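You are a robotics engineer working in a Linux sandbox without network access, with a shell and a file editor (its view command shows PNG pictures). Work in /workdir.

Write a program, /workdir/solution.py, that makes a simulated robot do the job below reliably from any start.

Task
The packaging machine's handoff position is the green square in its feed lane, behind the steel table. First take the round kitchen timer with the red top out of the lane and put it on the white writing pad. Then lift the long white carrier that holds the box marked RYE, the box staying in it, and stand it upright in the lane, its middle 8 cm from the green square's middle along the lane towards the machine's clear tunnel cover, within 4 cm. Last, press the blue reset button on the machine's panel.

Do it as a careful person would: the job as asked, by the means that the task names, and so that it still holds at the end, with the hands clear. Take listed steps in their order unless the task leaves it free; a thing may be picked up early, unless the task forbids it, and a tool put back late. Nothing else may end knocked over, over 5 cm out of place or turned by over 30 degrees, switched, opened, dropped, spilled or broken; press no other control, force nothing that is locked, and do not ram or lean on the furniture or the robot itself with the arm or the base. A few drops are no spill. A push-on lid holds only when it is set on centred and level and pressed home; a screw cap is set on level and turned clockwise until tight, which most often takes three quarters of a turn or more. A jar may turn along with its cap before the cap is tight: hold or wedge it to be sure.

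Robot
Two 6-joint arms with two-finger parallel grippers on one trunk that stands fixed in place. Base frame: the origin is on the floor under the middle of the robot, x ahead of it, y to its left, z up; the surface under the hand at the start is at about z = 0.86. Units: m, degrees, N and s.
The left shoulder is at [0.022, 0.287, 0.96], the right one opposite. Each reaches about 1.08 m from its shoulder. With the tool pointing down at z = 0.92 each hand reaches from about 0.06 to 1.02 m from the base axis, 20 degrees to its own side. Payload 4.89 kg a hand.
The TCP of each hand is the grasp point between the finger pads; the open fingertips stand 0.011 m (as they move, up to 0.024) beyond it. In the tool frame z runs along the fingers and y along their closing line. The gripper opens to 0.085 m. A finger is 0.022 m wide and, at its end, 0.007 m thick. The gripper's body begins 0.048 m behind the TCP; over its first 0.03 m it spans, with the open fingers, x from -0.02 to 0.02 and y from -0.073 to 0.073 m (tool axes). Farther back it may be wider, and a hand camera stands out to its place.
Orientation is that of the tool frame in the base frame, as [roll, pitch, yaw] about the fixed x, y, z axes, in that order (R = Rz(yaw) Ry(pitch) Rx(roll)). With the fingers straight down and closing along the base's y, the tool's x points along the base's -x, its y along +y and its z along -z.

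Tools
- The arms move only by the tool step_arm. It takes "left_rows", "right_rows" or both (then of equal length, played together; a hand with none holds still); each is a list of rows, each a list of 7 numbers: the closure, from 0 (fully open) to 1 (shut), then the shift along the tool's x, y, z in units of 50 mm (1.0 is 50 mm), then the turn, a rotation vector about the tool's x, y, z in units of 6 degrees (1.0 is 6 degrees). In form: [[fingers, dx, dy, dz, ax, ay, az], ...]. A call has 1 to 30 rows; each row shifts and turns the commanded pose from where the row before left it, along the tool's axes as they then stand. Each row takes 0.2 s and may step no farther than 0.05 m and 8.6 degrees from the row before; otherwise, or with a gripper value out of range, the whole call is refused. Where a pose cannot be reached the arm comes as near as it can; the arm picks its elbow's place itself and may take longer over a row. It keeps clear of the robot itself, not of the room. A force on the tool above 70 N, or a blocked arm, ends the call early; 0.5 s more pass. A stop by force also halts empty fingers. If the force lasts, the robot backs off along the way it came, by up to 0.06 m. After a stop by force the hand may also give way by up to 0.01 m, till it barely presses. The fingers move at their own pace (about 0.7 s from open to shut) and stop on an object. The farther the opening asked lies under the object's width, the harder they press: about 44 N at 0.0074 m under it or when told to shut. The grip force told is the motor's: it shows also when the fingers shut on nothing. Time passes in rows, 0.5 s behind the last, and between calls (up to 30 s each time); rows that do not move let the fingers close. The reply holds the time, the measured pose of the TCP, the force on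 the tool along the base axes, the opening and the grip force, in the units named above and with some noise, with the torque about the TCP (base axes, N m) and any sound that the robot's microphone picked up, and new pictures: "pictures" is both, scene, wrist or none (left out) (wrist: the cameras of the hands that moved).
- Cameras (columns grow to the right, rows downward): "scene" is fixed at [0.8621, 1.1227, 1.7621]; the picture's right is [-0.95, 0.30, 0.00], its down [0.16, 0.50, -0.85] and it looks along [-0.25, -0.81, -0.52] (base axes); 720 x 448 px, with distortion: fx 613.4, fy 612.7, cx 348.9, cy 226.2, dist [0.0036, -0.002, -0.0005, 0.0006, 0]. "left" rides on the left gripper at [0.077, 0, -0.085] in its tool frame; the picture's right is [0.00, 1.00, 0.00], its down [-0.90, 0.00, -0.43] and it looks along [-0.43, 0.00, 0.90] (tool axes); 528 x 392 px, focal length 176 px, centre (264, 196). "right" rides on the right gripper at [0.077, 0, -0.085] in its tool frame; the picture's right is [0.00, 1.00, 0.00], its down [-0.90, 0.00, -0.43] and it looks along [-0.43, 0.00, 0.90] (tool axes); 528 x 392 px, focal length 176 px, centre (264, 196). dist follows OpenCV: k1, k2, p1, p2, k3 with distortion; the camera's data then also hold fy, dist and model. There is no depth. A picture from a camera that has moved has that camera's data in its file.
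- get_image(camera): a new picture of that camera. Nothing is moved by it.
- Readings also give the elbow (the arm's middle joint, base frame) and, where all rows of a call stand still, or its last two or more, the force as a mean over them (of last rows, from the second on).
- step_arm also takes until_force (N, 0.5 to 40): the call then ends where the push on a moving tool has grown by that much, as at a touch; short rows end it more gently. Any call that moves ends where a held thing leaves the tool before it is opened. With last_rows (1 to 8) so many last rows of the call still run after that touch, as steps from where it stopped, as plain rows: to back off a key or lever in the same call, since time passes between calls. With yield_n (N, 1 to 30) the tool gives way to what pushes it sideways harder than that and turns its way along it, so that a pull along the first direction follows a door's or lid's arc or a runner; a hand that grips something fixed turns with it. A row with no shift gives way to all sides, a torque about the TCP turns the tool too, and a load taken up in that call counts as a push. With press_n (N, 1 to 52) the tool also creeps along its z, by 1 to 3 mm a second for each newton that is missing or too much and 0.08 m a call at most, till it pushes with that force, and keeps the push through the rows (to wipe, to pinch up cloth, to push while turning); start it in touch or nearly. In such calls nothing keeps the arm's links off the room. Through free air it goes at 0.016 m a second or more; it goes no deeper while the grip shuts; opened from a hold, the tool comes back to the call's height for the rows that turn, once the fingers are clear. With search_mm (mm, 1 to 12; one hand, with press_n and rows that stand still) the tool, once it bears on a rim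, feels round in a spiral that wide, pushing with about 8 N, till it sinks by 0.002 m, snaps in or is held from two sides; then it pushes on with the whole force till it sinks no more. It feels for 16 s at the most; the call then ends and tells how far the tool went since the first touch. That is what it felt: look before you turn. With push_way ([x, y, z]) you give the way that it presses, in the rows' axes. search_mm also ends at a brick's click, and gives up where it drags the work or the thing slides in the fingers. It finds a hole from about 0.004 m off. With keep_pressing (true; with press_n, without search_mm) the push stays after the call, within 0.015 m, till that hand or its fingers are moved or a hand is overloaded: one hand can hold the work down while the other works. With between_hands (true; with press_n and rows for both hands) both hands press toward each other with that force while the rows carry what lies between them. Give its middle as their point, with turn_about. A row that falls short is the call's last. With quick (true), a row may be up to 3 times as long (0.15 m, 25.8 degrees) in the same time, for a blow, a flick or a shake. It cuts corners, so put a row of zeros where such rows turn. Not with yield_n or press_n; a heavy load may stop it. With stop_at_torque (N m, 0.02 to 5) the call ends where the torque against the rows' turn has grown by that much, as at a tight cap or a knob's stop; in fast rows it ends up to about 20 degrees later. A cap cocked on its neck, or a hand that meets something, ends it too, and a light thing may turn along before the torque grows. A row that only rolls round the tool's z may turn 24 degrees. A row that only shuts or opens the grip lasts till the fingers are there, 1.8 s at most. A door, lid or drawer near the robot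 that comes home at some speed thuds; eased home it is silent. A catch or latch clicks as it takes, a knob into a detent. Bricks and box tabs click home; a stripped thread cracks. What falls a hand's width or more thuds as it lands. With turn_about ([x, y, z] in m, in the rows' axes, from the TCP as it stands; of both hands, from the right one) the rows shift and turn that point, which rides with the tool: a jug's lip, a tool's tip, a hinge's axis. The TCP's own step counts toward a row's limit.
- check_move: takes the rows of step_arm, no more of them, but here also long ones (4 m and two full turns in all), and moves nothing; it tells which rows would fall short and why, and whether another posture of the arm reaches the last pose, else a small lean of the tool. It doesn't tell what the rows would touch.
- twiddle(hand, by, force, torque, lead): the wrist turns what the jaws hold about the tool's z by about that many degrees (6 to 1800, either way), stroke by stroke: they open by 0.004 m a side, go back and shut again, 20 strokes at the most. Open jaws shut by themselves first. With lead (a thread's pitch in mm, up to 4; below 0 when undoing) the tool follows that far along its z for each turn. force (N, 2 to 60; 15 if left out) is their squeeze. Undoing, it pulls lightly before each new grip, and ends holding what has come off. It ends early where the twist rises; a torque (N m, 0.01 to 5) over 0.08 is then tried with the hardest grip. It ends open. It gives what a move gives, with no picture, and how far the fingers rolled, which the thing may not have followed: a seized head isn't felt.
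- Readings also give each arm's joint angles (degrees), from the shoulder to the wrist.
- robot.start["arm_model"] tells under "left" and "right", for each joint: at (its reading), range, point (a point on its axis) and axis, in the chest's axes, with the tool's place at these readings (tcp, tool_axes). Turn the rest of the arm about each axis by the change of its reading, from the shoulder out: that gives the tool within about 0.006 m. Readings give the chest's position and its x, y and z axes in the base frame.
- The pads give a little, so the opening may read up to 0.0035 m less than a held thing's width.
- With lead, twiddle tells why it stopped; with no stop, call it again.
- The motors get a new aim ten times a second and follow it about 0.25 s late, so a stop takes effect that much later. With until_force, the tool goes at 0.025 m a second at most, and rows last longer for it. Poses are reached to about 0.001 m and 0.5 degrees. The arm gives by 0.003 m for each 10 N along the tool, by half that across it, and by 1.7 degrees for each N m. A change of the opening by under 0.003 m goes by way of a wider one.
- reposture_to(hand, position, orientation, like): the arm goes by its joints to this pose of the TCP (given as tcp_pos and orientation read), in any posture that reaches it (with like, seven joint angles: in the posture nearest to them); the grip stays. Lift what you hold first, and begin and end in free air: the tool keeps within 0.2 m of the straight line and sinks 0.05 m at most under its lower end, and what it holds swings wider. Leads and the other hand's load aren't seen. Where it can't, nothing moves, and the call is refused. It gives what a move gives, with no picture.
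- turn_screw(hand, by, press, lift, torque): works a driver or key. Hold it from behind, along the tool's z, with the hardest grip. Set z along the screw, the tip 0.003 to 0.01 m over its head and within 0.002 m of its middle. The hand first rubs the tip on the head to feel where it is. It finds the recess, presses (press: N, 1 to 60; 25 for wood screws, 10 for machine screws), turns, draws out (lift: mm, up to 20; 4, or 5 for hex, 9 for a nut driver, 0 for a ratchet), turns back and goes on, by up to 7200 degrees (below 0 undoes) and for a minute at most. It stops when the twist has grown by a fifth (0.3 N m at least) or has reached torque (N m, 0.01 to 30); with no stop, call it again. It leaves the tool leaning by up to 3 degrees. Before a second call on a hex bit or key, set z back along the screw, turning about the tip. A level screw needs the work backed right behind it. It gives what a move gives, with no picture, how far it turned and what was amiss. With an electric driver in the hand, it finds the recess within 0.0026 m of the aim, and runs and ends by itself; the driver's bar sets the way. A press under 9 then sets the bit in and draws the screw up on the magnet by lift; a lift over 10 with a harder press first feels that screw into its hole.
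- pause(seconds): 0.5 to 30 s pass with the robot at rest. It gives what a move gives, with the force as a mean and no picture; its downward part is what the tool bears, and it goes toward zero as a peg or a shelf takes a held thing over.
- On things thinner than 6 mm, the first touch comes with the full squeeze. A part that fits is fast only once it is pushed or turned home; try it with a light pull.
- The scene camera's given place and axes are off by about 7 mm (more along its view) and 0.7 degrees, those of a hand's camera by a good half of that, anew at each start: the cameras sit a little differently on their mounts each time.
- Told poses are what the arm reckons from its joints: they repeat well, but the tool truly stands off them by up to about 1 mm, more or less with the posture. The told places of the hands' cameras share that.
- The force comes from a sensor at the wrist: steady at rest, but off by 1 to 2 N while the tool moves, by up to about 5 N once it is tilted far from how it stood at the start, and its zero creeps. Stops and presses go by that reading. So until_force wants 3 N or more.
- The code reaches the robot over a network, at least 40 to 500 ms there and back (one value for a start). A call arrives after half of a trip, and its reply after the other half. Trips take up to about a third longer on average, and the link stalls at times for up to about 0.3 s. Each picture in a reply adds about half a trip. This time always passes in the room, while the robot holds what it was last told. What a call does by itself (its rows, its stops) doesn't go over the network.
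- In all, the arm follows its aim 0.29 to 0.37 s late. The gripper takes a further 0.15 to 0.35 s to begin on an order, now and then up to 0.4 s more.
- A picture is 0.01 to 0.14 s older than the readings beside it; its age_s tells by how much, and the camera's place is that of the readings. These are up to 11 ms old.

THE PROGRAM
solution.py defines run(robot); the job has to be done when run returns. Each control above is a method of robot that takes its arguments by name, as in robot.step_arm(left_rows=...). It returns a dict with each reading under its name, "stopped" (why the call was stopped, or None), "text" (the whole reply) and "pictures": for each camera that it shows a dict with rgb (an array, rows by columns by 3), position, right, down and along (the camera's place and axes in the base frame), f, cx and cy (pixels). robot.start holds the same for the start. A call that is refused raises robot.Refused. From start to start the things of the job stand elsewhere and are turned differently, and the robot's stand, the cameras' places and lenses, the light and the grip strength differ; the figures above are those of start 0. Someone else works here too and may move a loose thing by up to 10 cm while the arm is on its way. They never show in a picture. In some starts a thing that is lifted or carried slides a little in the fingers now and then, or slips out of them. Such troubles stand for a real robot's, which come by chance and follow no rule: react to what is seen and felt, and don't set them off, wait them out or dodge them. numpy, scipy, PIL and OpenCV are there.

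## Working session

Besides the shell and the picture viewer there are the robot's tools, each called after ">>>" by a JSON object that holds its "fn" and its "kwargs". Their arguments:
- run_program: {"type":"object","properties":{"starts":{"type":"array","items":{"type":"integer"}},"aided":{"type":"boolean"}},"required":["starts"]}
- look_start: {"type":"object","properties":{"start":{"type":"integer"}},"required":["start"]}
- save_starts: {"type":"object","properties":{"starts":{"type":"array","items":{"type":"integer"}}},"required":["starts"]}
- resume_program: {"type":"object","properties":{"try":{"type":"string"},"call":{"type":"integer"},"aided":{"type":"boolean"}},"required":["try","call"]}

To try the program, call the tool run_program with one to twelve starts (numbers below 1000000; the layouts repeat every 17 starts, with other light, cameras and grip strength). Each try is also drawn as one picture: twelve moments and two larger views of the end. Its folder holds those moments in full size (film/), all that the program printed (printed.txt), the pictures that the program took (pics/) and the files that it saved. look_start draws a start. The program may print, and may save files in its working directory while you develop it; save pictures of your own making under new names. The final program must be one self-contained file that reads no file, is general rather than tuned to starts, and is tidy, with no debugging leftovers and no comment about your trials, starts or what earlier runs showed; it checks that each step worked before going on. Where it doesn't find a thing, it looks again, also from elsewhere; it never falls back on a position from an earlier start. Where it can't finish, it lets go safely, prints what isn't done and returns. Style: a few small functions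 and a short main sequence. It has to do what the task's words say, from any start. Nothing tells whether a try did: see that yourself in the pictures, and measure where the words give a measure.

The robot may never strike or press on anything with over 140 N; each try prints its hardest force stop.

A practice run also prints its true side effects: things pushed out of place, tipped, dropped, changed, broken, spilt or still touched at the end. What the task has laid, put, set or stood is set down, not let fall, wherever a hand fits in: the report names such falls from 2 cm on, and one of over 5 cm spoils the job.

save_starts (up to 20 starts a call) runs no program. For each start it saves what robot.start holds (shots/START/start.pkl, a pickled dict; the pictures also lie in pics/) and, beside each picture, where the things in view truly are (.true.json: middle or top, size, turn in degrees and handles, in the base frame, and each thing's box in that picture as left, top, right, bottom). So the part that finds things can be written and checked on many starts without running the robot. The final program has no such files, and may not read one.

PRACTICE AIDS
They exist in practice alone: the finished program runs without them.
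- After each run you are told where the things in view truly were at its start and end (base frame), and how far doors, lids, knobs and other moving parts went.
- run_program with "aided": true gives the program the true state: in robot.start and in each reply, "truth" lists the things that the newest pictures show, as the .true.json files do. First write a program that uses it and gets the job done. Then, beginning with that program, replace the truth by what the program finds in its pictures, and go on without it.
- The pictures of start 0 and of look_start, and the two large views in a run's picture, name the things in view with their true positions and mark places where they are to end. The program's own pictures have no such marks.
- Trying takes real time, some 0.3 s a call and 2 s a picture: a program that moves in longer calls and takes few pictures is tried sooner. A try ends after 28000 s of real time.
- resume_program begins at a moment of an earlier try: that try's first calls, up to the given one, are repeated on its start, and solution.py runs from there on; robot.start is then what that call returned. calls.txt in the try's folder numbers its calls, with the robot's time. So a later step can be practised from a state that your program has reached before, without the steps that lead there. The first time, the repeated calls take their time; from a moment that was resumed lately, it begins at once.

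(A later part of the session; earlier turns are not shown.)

>>> {"fn": "run_program", "kwargs": {"starts": [22,23,24,25,26,27], "aided": true}}

```text
start 22: the program ran to its end; ended at 66 s after 51 calls; force stops 0; side effects: kitchen timer tipped; kitchen timer was dropped, not set down; picture: runs/014_start22/film.png
truly, at the start (base frame, m): kitchen timer middle [0.917, -0.248, 0.917], turned -19.0 degrees; writing pad middle [0.445, 0.08, 0.864], turned 8.0 degrees; walled loaf carrier middle [0.545, -0.243, 0.929], turned 0.0 degrees; packaging machine handoff position top [0.88, -0.22, 0.9], turned -90.0 degrees; packaging machine reset button middle [1.054, 0.02, 1.04], slid to -0.0 (shut 0.0, open 0.004); small rye bread box middle [0.55, -0.241, 0.92], turned -90.0 degrees; small white bread box middle [0.62, 0.119, 0.915], turned -92.0 degrees; bread block middle [0.6, -0.55, 0.919]
truly, at the end (base frame, m): kitchen timer middle [0.666, -0.295, 0.891], turned 44.0 degrees; writing pad middle [0.445, 0.08, 0.864], turned 8.0 degrees; walled loaf carrier middle [0.545, -0.243, 0.929], turned 0.0 degrees; packaging machine handoff position top [0.88, -0.22, 0.9], turned -90.0 degrees; packaging machine reset button middle [1.054, 0.02, 1.04], slid to -0.0 (shut 0.0, open 0.004); bread block middle [0.6, -0.55, 0.919]; tunnel guard lid middle [0.753, 0.6, 1.039], turned to -0.0 degrees (shut 0.0, open 195.0); small rye bread box middle [0.55, -0.241, 0.92], turned -90.0 degrees
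truly, parts that move: packaging machine reset button slides from 0 (shut) to 4 (open) mm: -0 at the start, -0 to -0 on the way, -0 at the end; tunnel guard lid turns from 0 (shut) to 195 (open) degrees: -0 at the start, -0 to -0 on the way, -0 at the end; dial turns from 0 (shut) to 355 (open) degrees: 0 at the start, 0 to 0.3 on the way, 0.2 at the end; packaging machine emergency stop slides from 0 (shut) to 8 (open) mm: 0 at the start, 0 to 0 on the way, 0 at the end; feed pusher slides from 0 (shut) to 1280 (open) mm: 0 at the start, 0 to 0 on the way, 0 at the end; packaging machine start button slides from 0 (shut) to 4 (open) mm: -0 at the start, -0 to -0 on the way, -0 at the end; packaging machine stop button slides from 0 (shut) to 4 (open) mm: -0 at the start, -0 to -0 on the way, -0 at the end; counter clear button slides from 0 (shut) to 4 (open) mm: -0 at the start, -0 to -0 on the way, -0 at the end
Stopped: the timer was not found. Not done: timer onto the pad, carrier into the lane, reset button.

start 23: the program ran to its end; ended at 62 s after 51 calls; force stops 0; side effects: kitchen timer tipped; kitchen timer was dropped, not set down; picture: runs/014_start23/film.png
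truly, at the start (base frame, m): kitchen timer middle [0.873, -0.218, 0.917], turned 16.0 degrees; writing pad middle [0.454, 0.077, 0.864], turned 8.0 degrees; walled loaf carrier middle [0.545, -0.256, 0.929], turned 0.0 degrees; packaging machine handoff position top [0.88, -0.27, 0.9], turned -90.0 degrees; packaging machine reset button middle [1.054, -0.03, 1.04], slid to -0.0 (shut 0.0, open 0.004); small rye bread box middle [0.55, -0.254, 0.92], turned -90.0 degrees; small white bread box middle [0.62, 0.106, 0.915], turned -92.0 degrees
truly, at the end (base frame, m): kitchen timer middle [0.685, -0.387, 0.891], turned 103.0 degrees; writing pad middle [0.454, 0.077, 0.864], turned 8.0 degrees; walled loaf carrier middle [0.544, -0.256, 0.929], turned 0.0 degrees; packaging machine handoff position top [0.88, -0.27, 0.9], turned -90.0 degrees; packaging machine reset button middle [1.054, -0.03, 1.04], slid to -0.0 (shut 0.0, open 0.004); bread block middle [0.6, -0.6, 0.919]; tunnel guard lid middle [0.753, 0.55, 1.039], turned to -0.0 degrees (shut 0.0, open 195.0); small rye bread box middle [0.549, -0.254, 0.92], turned -90.0 degrees
truly, parts that move: packaging machine reset button slides from 0 (shut) to 4 (open) mm: -0 at the start, -0 to -0 on the way, -0 at the end; tunnel guard lid turns from 0 (shut) to 195 (open) degrees: -0 at the start, -0 to -0 on the way, -0 at the end; dial turns from 0 (shut) to 355 (open) degrees: 0 at the start, 0 to 1.8 on the way, 1 at the end; packaging machine emergency stop slides from 0 (shut) to 8 (open) mm: 0 at the start, 0 to 0 on the way, 0 at the end; feed pusher slides from 0 (shut) to 1280 (open) mm: 0 at the start, 0 to 0 on the way, 0 at the end; packaging machine start button slides from 0 (shut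) to 4 (open) mm: -0 at the start, -0 to -0 on the way, -0 at the end; packaging machine stop button slides from 0 (shut) to 4 (open) mm: -0 at the start, -0 to -0 on the way, -0 at the end; counter clear button slides from 0 (shut) to 4 (open) mm: -0 at the start, -0 to -0 on the way, -0 at the end
Stopped: the timer was not found. Not done: timer onto the pad, carrier into the lane, reset button.

start 24: the program ran to its end; ended at 200 s after 106 calls; force stops 0; side effects: none; picture: runs/014_start24/film.png
truly, at the start (base frame, m): kitchen timer middle [0.847, -0.27, 0.917], turned -120.0 degrees; writing pad middle [0.356, 0.125, 0.864], turned -98.0 degrees; walled loaf carrier middle [0.545, -0.184, 0.929], turned 0.0 degrees; packaging machine handoff position top [0.88, -0.22, 0.9], turned -90.0 degrees; packaging machine reset button middle [1.054, 0.02, 1.04], slid to -0.0 (shut 0.0, open 0.004); small white bread box middle [0.62, 0.178, 0.915], turned -92.0 degrees; small rye bread box middle [0.55, -0.182, 0.92], turned -90.0 degrees
truly, at the end (base frame, m): kitchen timer middle [0.359, 0.123, 0.885], turned -39.0 degrees; writing pad middle [0.356, 0.125, 0.864], turned -98.0 degrees; walled loaf carrier middle [0.876, -0.145, 0.969], turned 0.0 degrees; packaging machine reset button middle [1.054, 0.02, 1.04], slid to -0.0 (shut 0.0, open 0.004); bread block middle [0.6, -0.55, 0.919]; tunnel guard lid middle [0.753, 0.6, 1.039], turned to -0.0 degrees (shut 0.0, open 195.0)
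truly, parts that move: packaging machine reset button slides from 0 (shut) to 4 (open) mm: -0 at the start, -0 to 3.2 on the way, -0 at the end; tunnel guard lid turns from 0 (shut) to 195 (open) degrees: -0 at the start, -0 to -0 on the way, -0 at the end; tool drawer slides from 0 (shut) to 360 (open) mm: 0 at the start, 0 to 0 on the way, 0 at the end; dial turns from 0 (shut) to 355 (open) degrees: 0 at the start, 0 to 0.2 on the way, -0 at the end; packaging machine emergency stop slides from 0 (shut) to 8 (open) mm: 0 at the start, 0 to 0 on the way, 0 at the end; feed pusher slides from 0 (shut) to 1280 (open) mm: 0 at the start, 0 to 0 on the way, 0 at the end; packaging machine start button slides from 0 (shut) to 4 (open) mm: -0 at the start, -0 to -0 on the way, -0 at the end; packaging machine stop button slides from 0 (shut) to 4 (open) mm: -0 at the start, -0 to -0 on the way, -0 at the end

start 25: the program ran to its end; ended at 153 s after 83 calls; force stops 0; side effects: none; picture: runs/014_start25/film.png
truly, at the start (base frame, m): kitchen timer middle [0.864, -0.125, 0.917], turned -47.0 degrees; writing pad middle [0.367, 0.227, 0.864], turned -53.0 degrees; walled loaf carrier middle [0.631, -0.001, 0.929], turned 0.0 degrees; packaging machine handoff position top [0.88, -0.07, 0.9], turned -90.0 degrees; packaging machine reset button middle [1.054, 0.17, 1.04], slid to -0.0 (shut 0.0, open 0.004); small white bread box middle [0.706, 0.36, 0.915], turned -92.0 degrees; small rye bread box middle [0.636, 0.0, 0.92], turned -90.0 degrees
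truly, at the end (base frame, m): kitchen timer middle [0.37, 0.228, 0.885], turned -82.0 degrees; writing pad middle [0.367, 0.227, 0.864], turned -53.0 degrees; walled loaf carrier middle [0.881, 0.012, 0.969], turned -1.0 degrees; packaging machine reset button middle [1.054, 0.17, 1.04], slid to -0.0 (shut 0.0, open 0.004); bread block middle [0.6, -0.4, 0.919]; pen middle [0.63, -0.71, 0.865], turned -6.0 degrees; small white bread box middle [0.706, 0.36, 0.915], turned -92.0 degrees
truly, parts that move: packaging machine reset button slides from 0 (shut) to 4 (open) mm: -0 at the start, -0 to 3.5 on the way, -0 at the end; tunnel guard lid turns from 0 (shut) to 195 (open) degrees: -0 at the start, -0 to -0 on the way, -0 at the end; tool drawer slides from 0 (shut) to 360 (open) mm: 0 at the start, 0 to 0 on the way, 0 at the end; dial turns from 0 (shut) to 355 (open) degrees: 0 at the start, 0 to 0 on the way, 0 at the end; feed pusher slides from 0 (shut) to 1280 (open) mm: 0 at the start, 0 to 0 on the way, 0 at the end; packaging machine emergency stop slides from 0 (shut) to 8 (open) mm: 0 at the start, 0 to 0 on the way, 0 at the end; packaging machine start button slides from 0 (shut) to 4 (open) mm: -0 at the start, -0 to -0 on the way, -0 at the end; packaging machine stop button slides from 0 (shut) to 4 (open) mm: -0 at the start, -0 to -0 on the way, -0 at the end

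start 26: the program ran to its end; ended at 195 s after 83 calls; force stops 0; side effects: none; picture: runs/014_start26/film.png
truly, at the start (base frame, m): kitchen timer middle [0.898, -0.376, 0.917], turned -61.0 degrees; writing pad middle [0.33, 0.114, 0.864], turned -164.0 degrees; walled loaf carrier middle [0.456, -0.251, 0.929], turned 0.0 degrees; packaging machine handoff position top [0.88, -0.32, 0.9], turned -90.0 degrees; packaging machine reset button middle [1.054, -0.08, 1.04], slid to -0.0 (shut 0.0, open 0.004); small white bread box middle [0.531, 0.11, 0.915], turned -92.0 degrees; small rye bread box middle [0.461, -0.25, 0.92], turned -90.0 degrees
truly, at the end (base frame, m): kitchen timer middle [0.33, 0.112, 0.885], turned -20.0 degrees; writing pad middle [0.33, 0.114, 0.864], turned -164.0 degrees; walled loaf carrier middle [0.879, -0.241, 0.969], turned 0.0 degrees; packaging machine reset button middle [1.054, -0.08, 1.04], slid to -0.0 (shut 0.0, open 0.004); bread block middle [0.6, -0.65, 0.919]; tunnel guard lid middle [0.753, 0.5, 1.039], turned to -0.0 degrees (shut 0.0, open 195.0)
truly, parts that move: packaging machine reset button slides from 0 (shut) to 4 (open) mm: -0 at the start, -0 to 3.4 on the way, -0 at the end; tunnel guard lid turns from 0 (shut) to 195 (open) degrees: -0 at the start, -0 to -0 on the way, -0 at the end; dial turns from 0 (shut) to 355 (open) degrees: 0 at the start, 0 to 2.1 on the way, 0.6 at the end; feed pusher slides from 0 (shut) to 1280 (open) mm: 0 at the start, 0 to 0 on the way, 0 at the end; packaging machine emergency stop slides from 0 (shut) to 8 (open) mm: 0 at the start, 0 to 0 on the way, 0 at the end; packaging machine start button slides from 0 (shut) to 4 (open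) mm: -0 at the start, -0 to -0 on the way, -0 at the end; packaging machine stop button slides from 0 (shut) to 4 (open) mm: -0 at the start, -0 to -0 on the way, -0 at the end; counter clear button slides from 0 (shut) to 4 (open) mm: -0 at the start, -0 to -0 on the way, -0 at the end

start 27: the program ran to its end; ended at 208 s after 112 calls; force stops 0; side effects: none; picture: runs/014_start27/film.png
truly, at the start (base frame, m): kitchen timer middle [0.913, -0.193, 0.917], turned 76.0 degrees; writing pad middle [0.302, -0.094, 0.864], turned 137.0 degrees; walled loaf carrier middle [0.545, -0.252, 0.929], turned 0.0 degrees; packaging machine handoff position top [0.88, -0.27, 0.9], turned -90.0 degrees; packaging machine reset button middle [1.054, -0.03, 1.04], slid to -0.0 (shut 0.0, open 0.004); small white bread box middle [0.62, 0.109, 0.915], turned -92.0 degrees; small rye bread box middle [0.55, -0.251, 0.92], turned -90.0 degrees; bread block middle [0.6, -0.6, 0.919]
truly, at the end (base frame, m): kitchen timer middle [0.298, -0.093, 0.885], turned -148.0 degrees; writing pad middle [0.302, -0.094, 0.864], turned 137.0 degrees; walled loaf carrier middle [0.878, -0.19, 0.969], turned 0.0 degrees; packaging machine handoff position top [0.88, -0.27, 0.9], turned -90.0 degrees; packaging machine reset button middle [1.054, -0.03, 1.04], slid to -0.0 (shut 0.0, open 0.004); bread block middle [0.6, -0.6, 0.919]; tunnel guard lid middle [0.753, 0.55, 1.039], turned to -0.0 degrees (shut 0.0, open 195.0)
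truly, parts that move: packaging machine reset button slides from 0 (shut) to 4 (open) mm: -0 at the start, -0 to 3.6 on the way, -0 at the end; tunnel guard lid turns from 0 (shut) to 195 (open) degrees: -0 at the start, -0 to -0 on the way, -0 at the end; tool drawer slides from 0 (shut) to 360 (open) mm: 0 at the start, 0 to 0 on the way, 0 at the end; dial turns from 0 (shut) to 355 (open) degrees: 0 at the start, 0 to 1 on the way, -0 at the end; packaging machine emergency stop slides from 0 (shut) to 8 (open) mm: 0 at the start, 0 to 0 on the way, 0 at the end; feed pusher slides from 0 (shut) to 1280 (open) mm: 0 at the start, 0 to 0 on the way, -0 at the end; packaging machine start button slides from 0 (shut) to 4 (open) mm: -0 at the start, -0 to -0 on the way, -0 at the end; packaging machine stop button slides from 0 (shut) to 4 (open) mm: -0 at the start, -0 to -0 on the way, -0 at the end
```

```bash
cd /workdir && wc -l part1.py part2.py debug.py force.py && cat part1.py
```

```text
  302 part1.py
  387 part2.py
   44 debug.py
   40 force.py
  773 total
"""Move the timer from the feed lane to the pad, stand the RYE carrier in the lane, press RESET.

Lengths are in metres and angles in degrees. A thing's pose is [x, y, z, roll, pitch, yaw] of
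the middle of its foot; a hand's pose is (position, rotation matrix). Both are in the base frame.
"""
import itertools

import cv2
import numpy as np
from scipy.ndimage import map_coordinates
from scipy.spatial import cKDTree
from scipy.spatial.transform import Rotation

HANDS = ("left", "right")
OTHER = {"left": "right", "right": "left"}
SIDE = {"left": 1, "right": -1}
UP = np.array([0.0, 0.0, 1.0])
ATTEMPTS = 5
WIDE_OPEN = 0.085
WALL_OPENING = 0.028
CLEAR_Z = 1.08
HOVER_Z = 1.05
APPROACH_Z = 1.01
TIMER_CARRY_Z = 1.014
TIMER_GRIP_HEIGHTS = (0.021, 0.055)
LOOKOUTS = [(-0.04, 0, 1.16), (0.03, 0.06, 1.22), (-0.12, -0.08, 1.2), (0, 0, 1.32), (0, -0.25, 1.28), (0, 0.25, 1.28), (0.25, 0, 1.25), (-0.25, 0, 1.28)]

TABLE_Z = 0.86
LANE_Z = TABLE_Z + 0.04
PAD_Z = TABLE_Z + 0.008
LANE_HALF_WIDTH = 0.095
SQUARE_HALF = 0.075
PAD_HALF = np.array([0.074, 0.105])
TIMER_RADIUS = 0.031
TIMER_CAP_HEIGHT = 0.055
BOX_TOP = 0.115
CARRIER_HALF = np.array([0.073, 0.194])
CARRIER_GOAL = np.array([-0.003, 0.08, 0.0])

# Tops of the carrier's walls in its own frame: start, end, normal.
CARRIER_RIMS = [((-0.065, -0.175, 0.118), (-0.065, 0.19, 0.118), (1, 0, 0)),
                ((-0.06, 0.189, 0.119), (0.066, 0.189, 0.119), (0, 1, 0)),
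                ((-0.064, -0.185, 0.138), (0.016, -0.185, 0.138), (0, 1, 0)),
                ((0.026, -0.185, 0.086), (0.064, -0.185, 0.086), (0, 1, 0)),
                ((0.07, -0.17, 0.03), (0.07, -0.1, 0.03), (1, 0, 0)),
                ((0.07, 0.1, 0.03), (0.07, 0.17, 0.03), (1, 0, 0))]
# Where each hand pinches its end wall, and how far it leans forward to reach the lane.
CARRIER_GRIPS = {"left": ((-0.004, 0.189, 0.095), 30), "right": ((-0.004, -0.185, 0.108), 15)}
# The machine's parts in the green square's frame: x range, y range, top.
MACHINE = {"bed": ((-0.1, 0.1), (-0.22, 0.55), 0.0),
           "near rail": ((-0.1, -0.09), (0.16, 0.55), 0.03),
           "far rail": ((0.09, 0.1), (-0.22, 0.55), 0.03),
           "guide": ((0.115, 0.16), (-0.22, 0.55), 0.04),
           "carriage": ((0.112, 0.16), (-0.15, -0.12), 0.055),
           "pusher": ((-0.078, 0.16), (-0.19, -0.15), 0.08),
           "knobs": ((0.15, 0.2), (0.09, 0.5), 0.14),
           "panel": ((0.15, 0.2), (0.09, 0.5), 0.24)}
BUTTON_PLANE = 0.167

CELL = 0.003
GRID = np.stack(np.meshgrid(np.arange(0.1, 1.1, CELL), np.arange(-0.9, 0.7, CELL), indexing="ij"), -1)


# ---------------------------------------------------------------- geometry

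def placed(poses, points):
    """Base-frame places of a thing's own points, for one pose or for many."""
    poses = np.asarray(poses, float)
    axes = Rotation.from_euler("xyz", poses[..., 3:], degrees=True).as_matrix()
    origin = poses[:3] if poses.ndim == 1 else poses[:, None, :3]
    return np.asarray(points, float) @ np.swapaxes(axes, -1, -2) + origin


def axes_of(pose):
    return Rotation.from_euler("xyz", pose[3:], degrees=True).as_matrix()


def relative(pose, point):
    """A base-frame point in a thing's own frame."""
    return (point[..., :3] - pose[:3]) @ axes_of(pose)


def upright(xy, z, yaw=0.0):
    return np.array([xy[0], xy[1], z, 0.0, 0.0, yaw])


def outline(edges, spacing):
    """Points along (start, end, normal) edges, and the normal at each of them."""
    runs = [np.linspace(a, b, 2 + int(np.linalg.norm(np.subtract(a, b)) / spacing)) for a, b, _ in edges]
    return np.vstack(runs), np.vstack([[edge[2]] * len(run) for edge, run in zip(edges, runs)])


def best_fit(score, guess, spread, count=400):
    """Maximise a batched score round a guess, by sampling ever closer to the best so far."""
    rng = np.random.default_rng(0)
    best, spread = np.array([guess], float), np.array(spread, float)
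    for shrink in 0.6 ** np.arange(11):
        steps = shrink * spread * rng.uniform(-1, 1, (count, len(spread)))
        tried = np.vstack([best, best[rng.integers(len(best), size=count)] + steps])
        scores = score(tried)
        best = tried[np.argsort(-scores)[:6]]
    return best[0], scores.max()


# ---------------------------------------------------------------- seeing

class View:
    """A picture, balanced so that the steel is grey, as log brightness and colour channels."""

    def __init__(self, picture, shift=0.0):
        rgb = picture["rgb"].astype(np.float32) + 8
        high, low = rgb.max(2), rgb.min(2)
        steel = rgb[(high >= np.percentile(high, 40)) & (high < 255) & (low > 0.6 * high)]
        if len(steel):
            rgb /= np.median(steel / steel.mean(1, keepdims=True), 0)
        r, g, b = np.moveaxis(np.log(cv2.GaussianBlur(rgb, (0, 0), 0.7)), 2, 0)
        self.light = np.exp((r + g + b) / 3) / 255
        self.red = r - g - abs(g - b)
        self.green = g - np.maximum(r, b)
        self.blue = b - np.maximum(r, g)
        self.brown = np.float32((r - g > 0.09) & (g - b > 0.14))
        self.eye = np.array(picture["position"]) + shift
        self.axes = np.array([picture["right"], picture["down"], picture["along"]])
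        self.focal = picture["f"]
        self.centre = np.array([picture["cx"], picture["cy"]]) - 0.5

    def read(self, channel, points, outside=np.nan):
        """The channel's values where these base-frame points show."""
        local = (points - self.eye) @ self.axes.T
        pixel = self.focal * local[..., :2] / np.maximum(local[..., 2:], 1e-4) + self.centre
        return map_coordinates(channel, [pixel[..., 1], pixel[..., 0]], order=1, cval=outside)

    def contrast(self, channel, poses, here, there):
        """How much higher the channel is at a thing's points `here` than at its points `there`."""
        return np.nan_to_num(self.read(channel, placed(poses, here)) - self.read(channel, placed(poses, there)))

    def from_above(self, channel, z):
        """The channel laid out on GRID, true to scale for what lies at height z."""
        return self.read(channel, np.dstack([GRID, np.full(GRID.shape[:2], z)]), outside=0.0)


def patches(mask):
    """Middle, length, width and long side's direction of each patch in a mask on GRID."""
    for contour in cv2.findContours(np.uint8(mask), cv2.RETR_EXTERNAL, cv2.CHAIN_APPROX_NONE)[0]:
        middle, size, angle = cv2.minAreaRect(np.float32(GRID[contour[:, 0, 1], contour[:, 0, 0]]))
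        yield np.array(middle), max(size) + CELL, min(size) + CELL, angle + 90 * (size[1] > size[0])


def peak(scores):
    """Place and value of the highest score on GRID."""
    cell = np.unravel_index(scores.argmax(), scores.shape)
    return GRID[cell], scores[cell]


def mount_error(views, poses):
    """How far a hand's camera sits off its told place (tool axes), from the open fingers' outline."""
    points, normals = outline([
        ((0.011, 0.0425, 0.0068), (0.011, 0.0480, 0.0068), (1, 0, 1)),
        ((0.006, 0.0426, 0.0105), (-0.008, 0.0426, 0.0105), (0, -1, 0)),
        ((-0.011, 0.0426, 0.006), (-0.011, 0.0426, -0.022), (0, -1, 0)),
        ((0.011, 0.0491, 0.0055), (0.011, 0.0491, 0.000), (0, 1, 0)),
        ((0.011, 0.0526, -0.007), (0.011, 0.0526, -0.024), (0, 1, 0))], 0.002)
    points, normals = (np.vstack([half, half * [1, -1, 1]]) for half in (points, 0.0008 * normals))

    def score(shifts):
        total = 0
        for view, (tcp, axes) in zip(views, poses):
            beside, on = (view.read(view.light, tcp + (points + way * normals - shifts[:, None]) @ axes.T, 0.0)
                          for way in (1, -1))
            total += np.tanh(3 * (beside - on)).mean(1)
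        return total
    return best_fit(score, np.zeros(3), [0.015, 0.015, 0.02], 1500)[0]


def find_lane(view):
    """Pose of the green square; its y axis runs along the lane, towards the tunnel."""
    half, cells = SQUARE_HALF, round(2 * SQUARE_HALF / CELL)
    green = np.clip(view.from_above(view.green, LANE_Z), 0, 0.15)
    frame = np.pad(np.zeros((cells - 3, cells - 3), np.float32), 2, constant_values=1)
    middle, _ = peak(cv2.filter2D(green - cv2.blur(green, (15, 15)), -1, frame))
    points, normals = outline([((-half, s * half, 0), (half, s * half, 0), (0, s, 0)) for s in (1, -1)]
                              + [((s * half, -half, 0), (s * half, half, 0), (s, 0, 0)) for s in (1, -1)], 0.005)

    def score(poses):
        return np.mean([np.tanh(5 * view.contrast(view.green, poses, points, points + gap * normals)).mean(1)
                        for gap in (-0.009, -0.005, 0.005, 0.009)], 0)
    pose, quality = best_fit(score, upright(middle, LANE_Z), [0.02, 0.02, 0, 0, 0, 12], 200)
    Q['lane']=quality
    return pose if quality > 0.12 else None


def find_timer(view, lane):
    """Pose of the timer standing in the lane or on the table, from its round red top."""
    found = []
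    for z in (LANE_Z, (TABLE_Z + PAD_Z) / 2):
        for middle, length, width, _ in patches(view.from_above(view.red, z + TIMER_CAP_HEIGHT) > 0.45):
            pose = upright(middle, z)
            across = relative(lane, pose)[0]
            supported = across < LANE_HALF_WIDTH and (across > -LANE_HALF_WIDTH) == (z == LANE_Z)
            misfit = abs(width - 2 * TIMER_RADIUS)
            if supported and misfit < 0.012 and length < 0.09:
                found.append((misfit, pose)); Q['timer']=(width,length)
    return min(found, key=lambda item: item[0])[1] if found else None


def timer_is_at(view, timer):
    """Whether the near edge of the red top shows where a timer at this pose has it."""
    towards = view.eye - timer[:3]
    angles = np.arctan2(towards[1], towards[0]) + np.linspace(-0.8, 0.8, 9)
    inside, outside = (np.c_[radius * np.cos(angles), radius * np.sin(angles), np.full(9, 0.05)]
                       for radius in (TIMER_RADIUS - 0.012, TIMER_RADIUS + 0.012))
    Q['at']=view.contrast(view.red, timer, inside, outside)
    return (view.contrast(view.red, timer, inside, outside) > 0.25).mean() > 0.7


def find_pad(view):
    """Pose of the pad's top: its red binding, and the side of it on which the paper lies."""
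    x, y = PAD_HALF
    edge, normals = outline([((-x, -y, 0), (x, -y, 0), (0, -1, 0))]
                            + [((s * x, -y, 0), (s * x, 0.075, 0), (s, 0, 0)) for s in (1, -1)], 0.008)
    binding, outward = outline([((-x, b, 0), (x, b, 0), (0, s, 0)) for b, s in ((0.084, -1), (y, 1))]
                               + [((s * x, 0.088, 0), (s * x, 0.101, 0), (s, 0, 0)) for s in (1, -1)], 0.006)
    paper = np.array(list(itertools.product(np.linspace(-0.06, 0.06, 5), np.linspace(-0.09, 0.07, 6), [0])))

    def score(poses):
        step = view.contrast(view.light, poses, edge - 0.003 * normals, edge + 0.003 * normals)
        slope = view.contrast(view.light, poses, edge - 0.009 * normals, edge - 0.003 * normals)
        red = view.contrast(view.red, poses, binding - 0.003 * outward, binding + 0.003 * outward)
        return (np.tanh(15 * abs(step)) - np.tanh(15 * abs(slope))).mean(1) + 2 * np.tanh(2 * red).mean(1)

    found = []
    for middle, length, width, angle in patches(view.from_above(view.red, PAD_Z) > 0.28):
        if 0.08 < length < 0.18 and 0.014 < width < 0.042:
            for yaw in (angle, angle + 180):
                guess = upright(placed(upright(middle, PAD_Z, yaw), [0, -0.095, 0]), PAD_Z, yaw)
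                slack = 0.01 + max(x - length / 2, 0)
                pose, quality = best_fit(score, guess, [slack, slack, 0, 0, 0, 4], 150)
                whiteness = np.median(view.read(view.light, placed(pose, paper), 1.0)) / np.median(view.light)
                found.append((quality - 0.5 * (whiteness < 0.8), pose))
    found.sort(key=lambda item: -item[0])
    Q['pad']=[round(float(f[0]),2) for f in found]
    return found[0][1] if found and found[0][0] > max(1.2, found[1][0] + 0.2) else None


def find_rye_box(view, z):
    """Place of the brown box that has red lettering on its top, if it stands at height z."""
    brown = cv2.blur(view.from_above(view.brown, z + BOX_TOP), (33, 33))
    red = view.from_above(view.red, z + BOX_TOP)
    lettering = cv2.blur(red, (7, 7)) - cv2.blur(red, (19, 19))
    middle, strength = peak(lettering * (brown > 0.85))
    Q.setdefault('rye',[]).append(strength)
    return middle if strength > 0.08 else None


def find_carrier(*views, expected=None):
    """Pose of the carrier round the RYE box, from the bright tops of its walls."""
    rim, normals = outline(CARRIER_RIMS, 0.01)

    def score(poses):
        ridges = [view.contrast(view.light, poses, rim + way * 0.0015 * normals, rim + way * 0.007 * normals)
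                  for view in views for way in (1, -1)]
        return np.tanh(6 * np.hstack(ridges)).mean(1)

    z = TABLE_Z if expected is None else expected[2]
    boxes = [box for box in (find_rye_box(view, z) for view in views) if box is not None]
    fits = [best_fit(score, upright(box, z), [0.02, 0.06, 0, 0, 0, 30], 1500) for box in boxes]
    if boxes and expected is not None:
        fits.append(best_fit(score, expected, [0.02, 0.03, 0, 0, 0, 5], 600))
    pose, quality = max(fits, key=lambda fit: fit[1], default=(None, 0))
    Q['carrier']=[f[1] for f in fits]
    return pose if quality > 0.2 else None


def find_button(view, lane):
    """Middle of the blue cap on the machine's panel."""
    along, up = np.meshgrid(np.arange(0.05, 0.5, 0.001), np.arange(0.08, 0.3, 0.001))
    panel = placed(lane, np.dstack([np.full(up.shape, BUTTON_PLANE), along, up]))
    blue = view.read(view.blue, panel, 0.0)
    solid = cv2.blur(blue, (13, 13))
    cell = np.unravel_index(solid.argmax(), solid.shape)
    cap = (blue > solid[cell] / 2) & (np.linalg.norm(panel - panel[cell], axis=2) < 0.02)
    Q['button']=(solid[cell],cap.sum())
    return panel[cap].mean(0) if solid[cell] > 0.25 and 200 < cap.sum() < 800 else None


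def slab(pose, x_range, y_range, top):
    """Points that cover the top of a block."""
    xs, ys = (np.linspace(low, high, 2 + int((high - low) / 0.008)) for low, high in (x_range, y_range))
    return placed(pose, list(itertools.product(xs, ys, [top])))


def obstacles(views, lane):
    """Points on top of the machine's parts and of the brown boxes and loaves in these views."""
    tops = [slab(lane, *part) for part in MACHINE.values()]
    for view in views:
        solid = cv2.morphologyEx(view.brown, cv2.MORPH_CLOSE, np.ones((15, 15)))
        column = np.uint8(view.from_above(solid, TABLE_Z + 0.105) * view.from_above(solid, TABLE_Z + 0.005) > 0.5)
        cells = GRID[::2, ::2][cv2.morphologyEx(column, cv2.MORPH_OPEN, np.ones((9, 9)))[::2, ::2] > 0]
        points = np.c_[cells, np.full(len(cells), TABLE_Z + BOX_TOP)]
        tops.append(points[relative(lane, points)[:, 0] < -LANE_HALF_WIDTH])
    return np.vstack(tops)
Q={}
```

```bash
cd /workdir && cat part2.py
```

```text
# ---------------------------------------------------------------- moving

class Trouble(Exception):
    """A step cannot be finished."""


def tool(tilt, heading=0.0, roll=0.0):
    """Tool axes for fingers that point down, leant by `tilt` towards `heading`."""
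    return Rotation.from_euler("ZYZ", [heading, 180 - tilt, roll], degrees=True).as_matrix()


def nearer_hand(point):
    return "left" if point[1] > 0 else "right"


def within_reach(hand, point):
    """The point, drawn in towards the arm's base as far as a slightly leant tool needs."""
    base = np.array([0.06, 0.42 * SIDE[hand]])
    reach = 0.13 + np.sqrt(0.8 ** 2 - (point[2] - 0.73) ** 2)
    out = point[:2] - base
    return np.r_[base + out * min(1, reach / np.linalg.norm(out)), point[2]]


class Rig:
    """The two arms and the cameras, worked in base-frame poses."""

    def __init__(self, robot):
        self.robot, self.state = robot, robot.start
        self.closure = dict.fromkeys(HANDS, 0.0)
        self.mount = {hand: mount_error([View(robot.start["pictures"][hand])], [self.pose(hand)]) for hand in HANDS}

    def pose(self, hand):
        axes = Rotation.from_euler("xyz", self.state[hand + "_orientation"], degrees=True).as_matrix()
        return np.array(self.state[hand + "_tcp_pos"]), axes

    def holds(self, hand, thinnest=0.003, thickest=0.075):
        return self.closure[hand] == 1 and thinnest < self.state[hand + "_width"] < thickest

    def look(self, camera):
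        picture = self.robot.get_image(camera=camera)["pictures"][camera]
        return View(picture, self.pose(camera)[1] @ self.mount[camera] if camera in HANDS else 0.0)

    def rows(self, hand, goal, count):
        position, axes = self.pose(hand)
        shift, turn = (goal[0] - position) / count, Rotation.from_matrix(axes.T @ goal[1]).as_rotvec() / count
        return [np.r_[self.closure[hand], shift @ axes @ Rotation.from_rotvec(k * turn).as_matrix() / 0.05,
                      np.degrees(turn) / 6].tolist() for k in range(count)]

    def reaches(self, hand, goal):
        reply = self.robot.check_move(**{hand + "_rows": self.rows(hand, goal, 1)})
        return f"{hand} hand would fall short" not in reply

    def move(self, goals, step=0.04, **options):
        """Take hands straight to their goals, together. False if something stopped them."""
        count = 1
        for hand, (position, axes) in goals.items():
            turn = np.degrees(Rotation.from_matrix(self.pose(hand)[1].T @ axes).magnitude())
            count = max(count, 1 + int(np.linalg.norm(position - self.pose(hand)[0]) / step), 1 + int(turn / 7))
        rows = {hand + "_rows": self.rows(hand, goal, count) for hand, goal in goals.items()}
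        for first in range(0, count, 30):
            self.state = self.robot.step_arm(**{key: rows[key][first:first + 30] for key in rows}, **options)
            if self.state["stopped"]:
                if "left the tool" in self.state["stopped"]:
                    self.state = self.robot.pause(seconds=1)  # so that the empty fingers read as shut
                return False
        return True

    def shift(self, hands, by, step=0.03, **options):
        return self.move({hand: (self.pose(hand)[0] + by, self.pose(hand)[1]) for hand in hands}, step, **options)

    def grip(self, hands, opening):
        self.closure.update(dict.fromkeys(hands, 1 - opening / WIDE_OPEN))
        self.state = self.robot.step_arm(**{hand + "_rows": [[self.closure[hand]] + [0] * 6] * 3 for hand in hands})

    def rise(self, hands):
        """Go straight up to where the hands pass over everything."""
        low = {hand: self.pose(hand) for hand in hands if self.pose(hand)[0][2] < CLEAR_Z - 0.005}
        if low:
            self.move({hand: (np.r_[tcp[:2], CLEAR_Z], axes) for hand, (tcp, axes) in low.items()}, 0.025)

    def park(self, hands):
        self.rise(hands)
        self.closure.update(dict.fromkeys(hands, 0.0))
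        self.move({hand: (np.array([0.45, 0.55 * SIDE[hand], 1.22]), tool(0)) for hand in hands})


def seek(rig, hand, name, find, near=None):
    """Find a thing from above where it is expected, else from other places, helped by the scene camera."""
    for attempt, lookout in enumerate(LOOKOUTS):
        if attempt or near is None:
            guesses = (find(rig.look("scene")), near, rig.pose(hand)[0])
            near = next(guess for guess in guesses if guess is not None)
        spot = np.clip(np.r_[near[:2], 0] + lookout, [0.3, -0.65, 0], [0.82, 0.4, 2])
        rig.rise([hand])
        rig.move({hand: (within_reach(hand, spot), tool(8))})
        found = find(rig.look(hand))
        if found is not None:
            return found
    raise Trouble(f"{name} was not found")


# ---------------------------------------------------------------- the timer

def hand_shape():
    """Points round the open fingers, their knuckles and the hand camera (tool frame)."""
    sections = [(0, 0.011, 0.05, 0.011), (0, 0.011, 0.053, -0.008), (0, 0.014, 0.06, -0.022),
                (0, 0.018, 0.072, -0.032), (0, 0.02, 0.073, -0.06), (0, 0.04, 0.073, -0.085),
                (0.085, 0.025, 0.04, -0.075), (-0.05, 0.022, 0.03, -0.095)]
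    return np.array([(x + i * half_x, j * half_y, z) for x, half_x, half_y, z in sections
                     for i in (-1, 0, 1) for j in (-1, -0.5, 0, 0.5, 1)])


def roomy_grip(rig, hand, foot, tops, heights, tilts):
    """Height, lean and tool axes with which the hand has most room round a timer standing at `foot`."""
    natural = np.degrees(np.arctan2(foot[1] - 0.29 * SIDE[hand], foot[0])) / 2
    shape, options = hand_shape(), []
    for height in heights:
        tree = cKDTree(tops[tops[:, 2] > foot[2] + height - 0.018])
        for tilt, turn in itertools.product(tilts, range(-130, 131, 5)):
            axes = tool(tilt, natural + turn)
            swept = foot + shape @ axes.T + np.arange(height, 0.12, 0.01)[:, None, None] * UP
            room = min(tree.query(swept, distance_upper_bound=0.02)[0].min(), 0.02)
            cost = 4e-5 * abs(turn) + 1.5e-4 * tilt + 0.35 * height - room + (room < 0.007)
            options.append((cost, height, tilt, axes))
    for _, height, tilt, axes in sorted(options, key=lambda option: option[0]):
        if rig.reaches(hand, (np.r_[foot[:2], APPROACH_Z], axes)):
            Q['room']=(_,height,tilt)
            return height, tilt, axes
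    raise Trouble("the timer's place is out of reach")


def pick_timer(rig, hand, timer, lane, tops):
    """Grip the timer. Gives the grip's height and lean, or None if the timer is not in the hand."""
    rig.move({hand: (within_reach(hand, np.r_[timer[:2], HOVER_Z]), tool(15))})
    timer = find_timer(rig.look(hand), lane)
    if timer is None:
        return None
    height, tilt, axes = roomy_grip(rig, hand, timer[:3], tops, TIMER_GRIP_HEIGHTS, (15, 25, 35))
    rig.move({hand: (np.r_[timer[:2], APPROACH_Z], axes)}, 0.015)
    rig.move({hand: (timer[:3] + height * UP, axes)}, 0.005, until_force=7)
    height = rig.pose(hand)[0][2] - timer[2]
    if height < max(TIMER_GRIP_HEIGHTS) + 0.004 and timer_is_at(rig.look(hand), timer):
        rig.grip([hand], 0)
    return (height, tilt) if rig.holds(hand, thinnest=0.054) else None


def way_round(carrier, start, end):
    """Corners that lead round the carrier's end, so that the timer stays over the bare table."""
    start, end = relative(carrier, start), relative(carrier, end)
    room = CARRIER_HALF + 0.052
    if not (abs(np.linspace(start, end)[:, :2]) < room - 0.015).all(1).any():
        return []
    across = np.clip([start[0], end[0]], -room[0], room[0])
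    return list(placed(carrier, [(x, np.copysign(room[1], end[1]), 0) for x in across]))


def bring_timer(rig, hand, height, tilt, pad, carrier, tops):
    """Carry the held timer to the pad's middle and set it down by touch. False if it got lost."""
    def carry_to(point, z, axes):
        return rig.move({hand: (np.r_[point[:2], z], axes)}, 0.025) and rig.holds(hand)

    start, axes = rig.pose(hand)
    if not carry_to(start, APPROACH_Z, axes):
        return False
    z, axes = TIMER_CARRY_Z + height, tool(tilt, -20 * SIDE[hand])
    for corner in [start] + way_round(carrier, start, pad):
        if not carry_to(within_reach(hand, np.r_[corner[:2], z]), z, axes):
            return False
    if not carry_to(pad, CLEAR_Z, axes):
        return False
    for camera in (hand, "scene"):
        seen = find_pad(rig.look(camera))
        if seen is not None:
            pad = seen
            break
    axes = roomy_grip(rig, hand, pad[:3], tops, [height], [tilt])[2]
    if not carry_to(pad, PAD_Z + height + 0.06, axes):
        return False
    touched = not rig.shift([hand], -0.068 * UP, 0.003, until_force=5)
    return touched and rig.holds(hand)


def move_timer(rig, lane, pad, carrier):
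    hand, near, set_down = "right", lane, False
    for _ in range(ATTEMPTS + 3):
        timer = seek(rig, hand, "the timer", lambda view: find_timer(view, lane), near)
        if set_down:
            pad = seek(rig, hand, "the pad", find_pad, timer)
            if (abs(relative(pad, timer)[:2]) < PAD_HALF - TIMER_RADIUS).all():
                return
        if timer[0] > 0.7 and timer[1] * SIDE[hand] < -0.01:
            rig.park([hand])
            hand = nearer_hand(timer)
            rig.move({hand: (within_reach(hand, timer[:3] * [1, 1, 0] + LOOKOUTS[0]), tool(8))})
        walls = slab(carrier, *zip(-CARRIER_HALF, CARRIER_HALF), 0.13)
        tops = np.vstack([obstacles([rig.look(hand)], lane), walls])
        grip = pick_timer(rig, hand, timer, lane, tops)
        set_down = grip is not None and bring_timer(rig, hand, *grip, pad, carrier, tops)
        near = rig.pose(hand)[0]
        let_go(rig, [hand], WIDE_OPEN, resting=set_down)
    raise Trouble("the timer did not get onto the pad")


# ---------------------------------------------------------------- the carrier

def wall_grips(carrier, above=0.0):
    return {hand: (placed(carrier, point + above * UP), axes_of(carrier) @ tool(tilt))
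            for hand, (point, tilt) in CARRIER_GRIPS.items()}


def hover_over_carrier(rig, carrier):
    """Bring a hand over each end wall, and give the carrier's pose once both cameras confirm it."""
    for _ in range(ATTEMPTS):
        rig.closure.update(dict.fromkeys(HANDS, 1 - WALL_OPENING / WIDE_OPEN))
        rig.move(wall_grips(carrier, 0.095))
        views = [rig.look(hand) for hand in HANDS]
        seen = find_carrier(*views, expected=carrier)
        if seen is None:
            rig.park(["left"])
            seen = seek(rig, "right", "the carrier", lambda view: find_carrier(view, expected=carrier), carrier)
        elif np.linalg.norm(seen[:3] - carrier[:3]) < 0.008 and abs(seen[5] - carrier[5]) < 2:
            return seen, views
        carrier = seen
    raise Trouble("the carrier could not be made out")


def pick_carrier(rig, carrier):
    grips = wall_grips(carrier)
    rig.move(wall_grips(carrier, 0.07), 0.015)
    rig.move(grips, 0.005, until_force=5)
    if all(rig.pose(hand)[0][2] < grips[hand][0][2] + 0.012 for hand in HANDS):
        rig.grip(HANDS, 0)
    return all(rig.holds(hand, thickest=0.013) for hand in HANDS)


def regain_wall(rig, hand, carrier):
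    """Follow the end that has dropped out of a hand down its arc, by touch, and pinch it again."""
    hinge = CARRIER_GRIPS[OTHER[hand]][0]
    dropped = carrier + np.array([0, 0, 0, -25, 0, 4]) * SIDE[hand]
    dropped[:3] += placed(carrier, hinge) - placed(dropped, hinge)
    rig.grip([hand], 0.045)
    rig.move({hand: wall_grips(dropped)[hand]}, 0.005, until_force=6)
    rig.shift([hand], 0.005 * UP)
    rig.grip([hand], 0)


def gaps(carrier, points, margin=0.0):
    """How far each point lies outside the carrier's footprint."""
    return (abs(relative(carrier, points)[:, :2]) - CARRIER_HALF - margin).max(1)


def carrier_route(start, lane, tops):
    """Poses that take the carrier across where it has most room, rising only where it has to."""
    def corners(along):
        points = placed(lane, [(relative(lane, start)[0], along, 0), (CARRIER_GOAL[0], along, 0), CARRIER_GOAL])
        return [upright(start, 0, start[5])] + [upright(point, 0, lane[5]) for point in points]

    def room(along):
        tall = tops[tops[:, 2] > LANE_Z + 0.06]
        narrowest = min(gaps(pose, tall).min() for pose in np.linspace(*corners(along)[1:3], 20))
        return min(narrowest, 0.03) - 0.1 * abs(along - CARRIER_GOAL[1])

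    def height_for(pose):
        return max(start[2] + 0.035, tops[gaps(pose, tops) < 0.016, 2].max(initial=0) + 0.045)

    way = corners(max(CARRIER_GOAL[1] + np.linspace(-0.06, 0.06, 41), key=room))
    route = [upright(start, height_for(way[0]), start[5])]
    for a, b in zip(way, way[1:]):
        poses = np.linspace(a, b, 30)
        for here, ahead in zip(poses, poses[1:]):
            if height_for(ahead) > route[-1][2]:
                route += [upright(here, z, here[5]) for z in (route[-1][2], height_for(ahead))]
        if abs(b - a).max() > 0.002:
            route.append(upright(b, route[-1][2], b[5]))
    return route


def bring_carrier(rig, carrier, lane, tops):
    """Take the held carrier over its place in the lane, and give the pose that it got to.

    If a hand loses it, or an end slides down in the fingers (which bends both wrists the same
    way), it is taken only as far as the last free place on the table, to be gripped anew.
    """
    tops = tops[(gaps(carrier, tops) > 0.02) | (tops[:, 2] < LANE_Z + 0.05)]
    way_back = []
    for carrier in carrier_route(carrier, lane, tops):
        held = rig.move(wall_grips(carrier), 0.02) and all(map(rig.holds, HANDS))
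        level = abs(sum(rig.state[hand + "_moment"][0] for hand in HANDS)) < 1.0
        carrier[:3] += rig.pose("right")[0] - wall_grips(carrier)["right"][0]
        if gaps(carrier, tops, margin=(0.01, 0.028)).min() > 0:
            if not (held and level):
                break
            way_back = []
        elif not held:
            for hand in HANDS:
                if rig.holds(OTHER[hand]) and not rig.holds(hand):
                    regain_wall(rig, hand, carrier)
            for carrier in reversed(way_back):
                rig.move(wall_grips(carrier), 0.015)
            break
        way_back.append(carrier)
    return carrier


def move_carrier(rig, lane, carrier):
    rig.move(wall_grips(carrier, 0.17))
    set_down = False
    for _ in range(ATTEMPTS + 3):
        carrier, views = hover_over_carrier(rig, carrier)
        off = abs(relative(lane, carrier) - CARRIER_GOAL)
        if set_down and (off < [0.018, 0.025, 0.008]).all():
            return
        if pick_carrier(rig, carrier):
            carrier = bring_carrier(rig, carrier, lane, obstacles(views, lane))
            carrier[2] = LANE_Z if relative(lane, carrier)[0] > -LANE_HALF_WIDTH else TABLE_Z
        set_down = let_go(rig, HANDS, WALL_OPENING)
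    raise Trouble("the carrier did not get to its place in the lane")


# ---------------------------------------------------------------- the button

def press_reset(rig, lane):
    button = placed(lane, [BUTTON_PLANE, 0.25, 0.14])
    hand, other = HANDS if button[1] > 0 else HANDS[::-1]
    rig.park([other])
    rig.closure[hand] = 0.0
    rig.shift([hand], [-0.03, 0, 0.04])
    inward = axes_of(lane)[:, 0]
    axes = tool(55, lane[5] - 15 * SIDE[hand], 90)
    fingertip = axes @ [0.008 * SIDE[hand], 0.006, 0.024]

    def aim(back, up=0.0):
        return {hand: (button - fingertip - back * inward + up * UP, axes)}

    for attempt in range(ATTEMPTS):
        rig.closure[hand] = 0.0
        for back, up in ((0.14 + 0.02 * attempt, 0.08), (0.06 + 0.01 * attempt, 0.02 + 0.01 * attempt)):
            rig.move(aim(back, up))
            seen = find_button(rig.look(hand), lane)
            button = button if seen is None else seen
        if seen is None:
            continue
        rig.grip([hand], 0)
        rig.move(aim(0.02), 0.01)
        rig.move(aim(-0.015), 0.0015, until_force=10)
        clicked = "click" in rig.state["text"]
        rig.move(aim(0.05, 0.01), 0.02)
        if clicked:
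            rig.move(aim(0.14, 0.1))
            return
    raise Trouble("the blue button was not heard to click")


# ---------------------------------------------------------------- the job

def let_go(rig, hands, opening, resting=False):
    """Lower what the hands hold until it rests, open them and lift them clear. True if it was set down."""
    for group in [hands] + [[hand] for hand in hands if len(hands) > 1]:
        if not resting and all(map(rig.holds, group)):
            lowest = min(rig.pose(hand)[0][2] for hand in group)
            rig.shift(group, (TABLE_Z + 0.02 - lowest) * UP, 0.004, until_force=7)
    set_down = any(rig.holds(hand) for hand in hands)
    rig.grip(hands, opening)
    rig.rise(hands)
    return set_down


def run(robot):
    rig = Rig(robot)
    to_do = ["timer onto the pad", "carrier into the lane", "reset button"]
    try:
        rig.park(["left"])
        pad = seek(rig, "right", "the pad", find_pad)
        carrier = seek(rig, "right", "the carrier", find_carrier)
        lane = seek(rig, "right", "the green square", find_lane)
        move_timer(rig, lane, pad, carrier)
        to_do.pop(0)
        move_carrier(rig, lane, carrier)
        to_do.pop(0)
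        press_reset(rig, lane)
        to_do.pop(0)
    except (Trouble, robot.Refused) as trouble:
        print(f"Stopped: {trouble}. Not done: {', '.join(to_do)}.")
        let_go(rig, HANDS, WIDE_OPEN)
    rig.park(HANDS)
```

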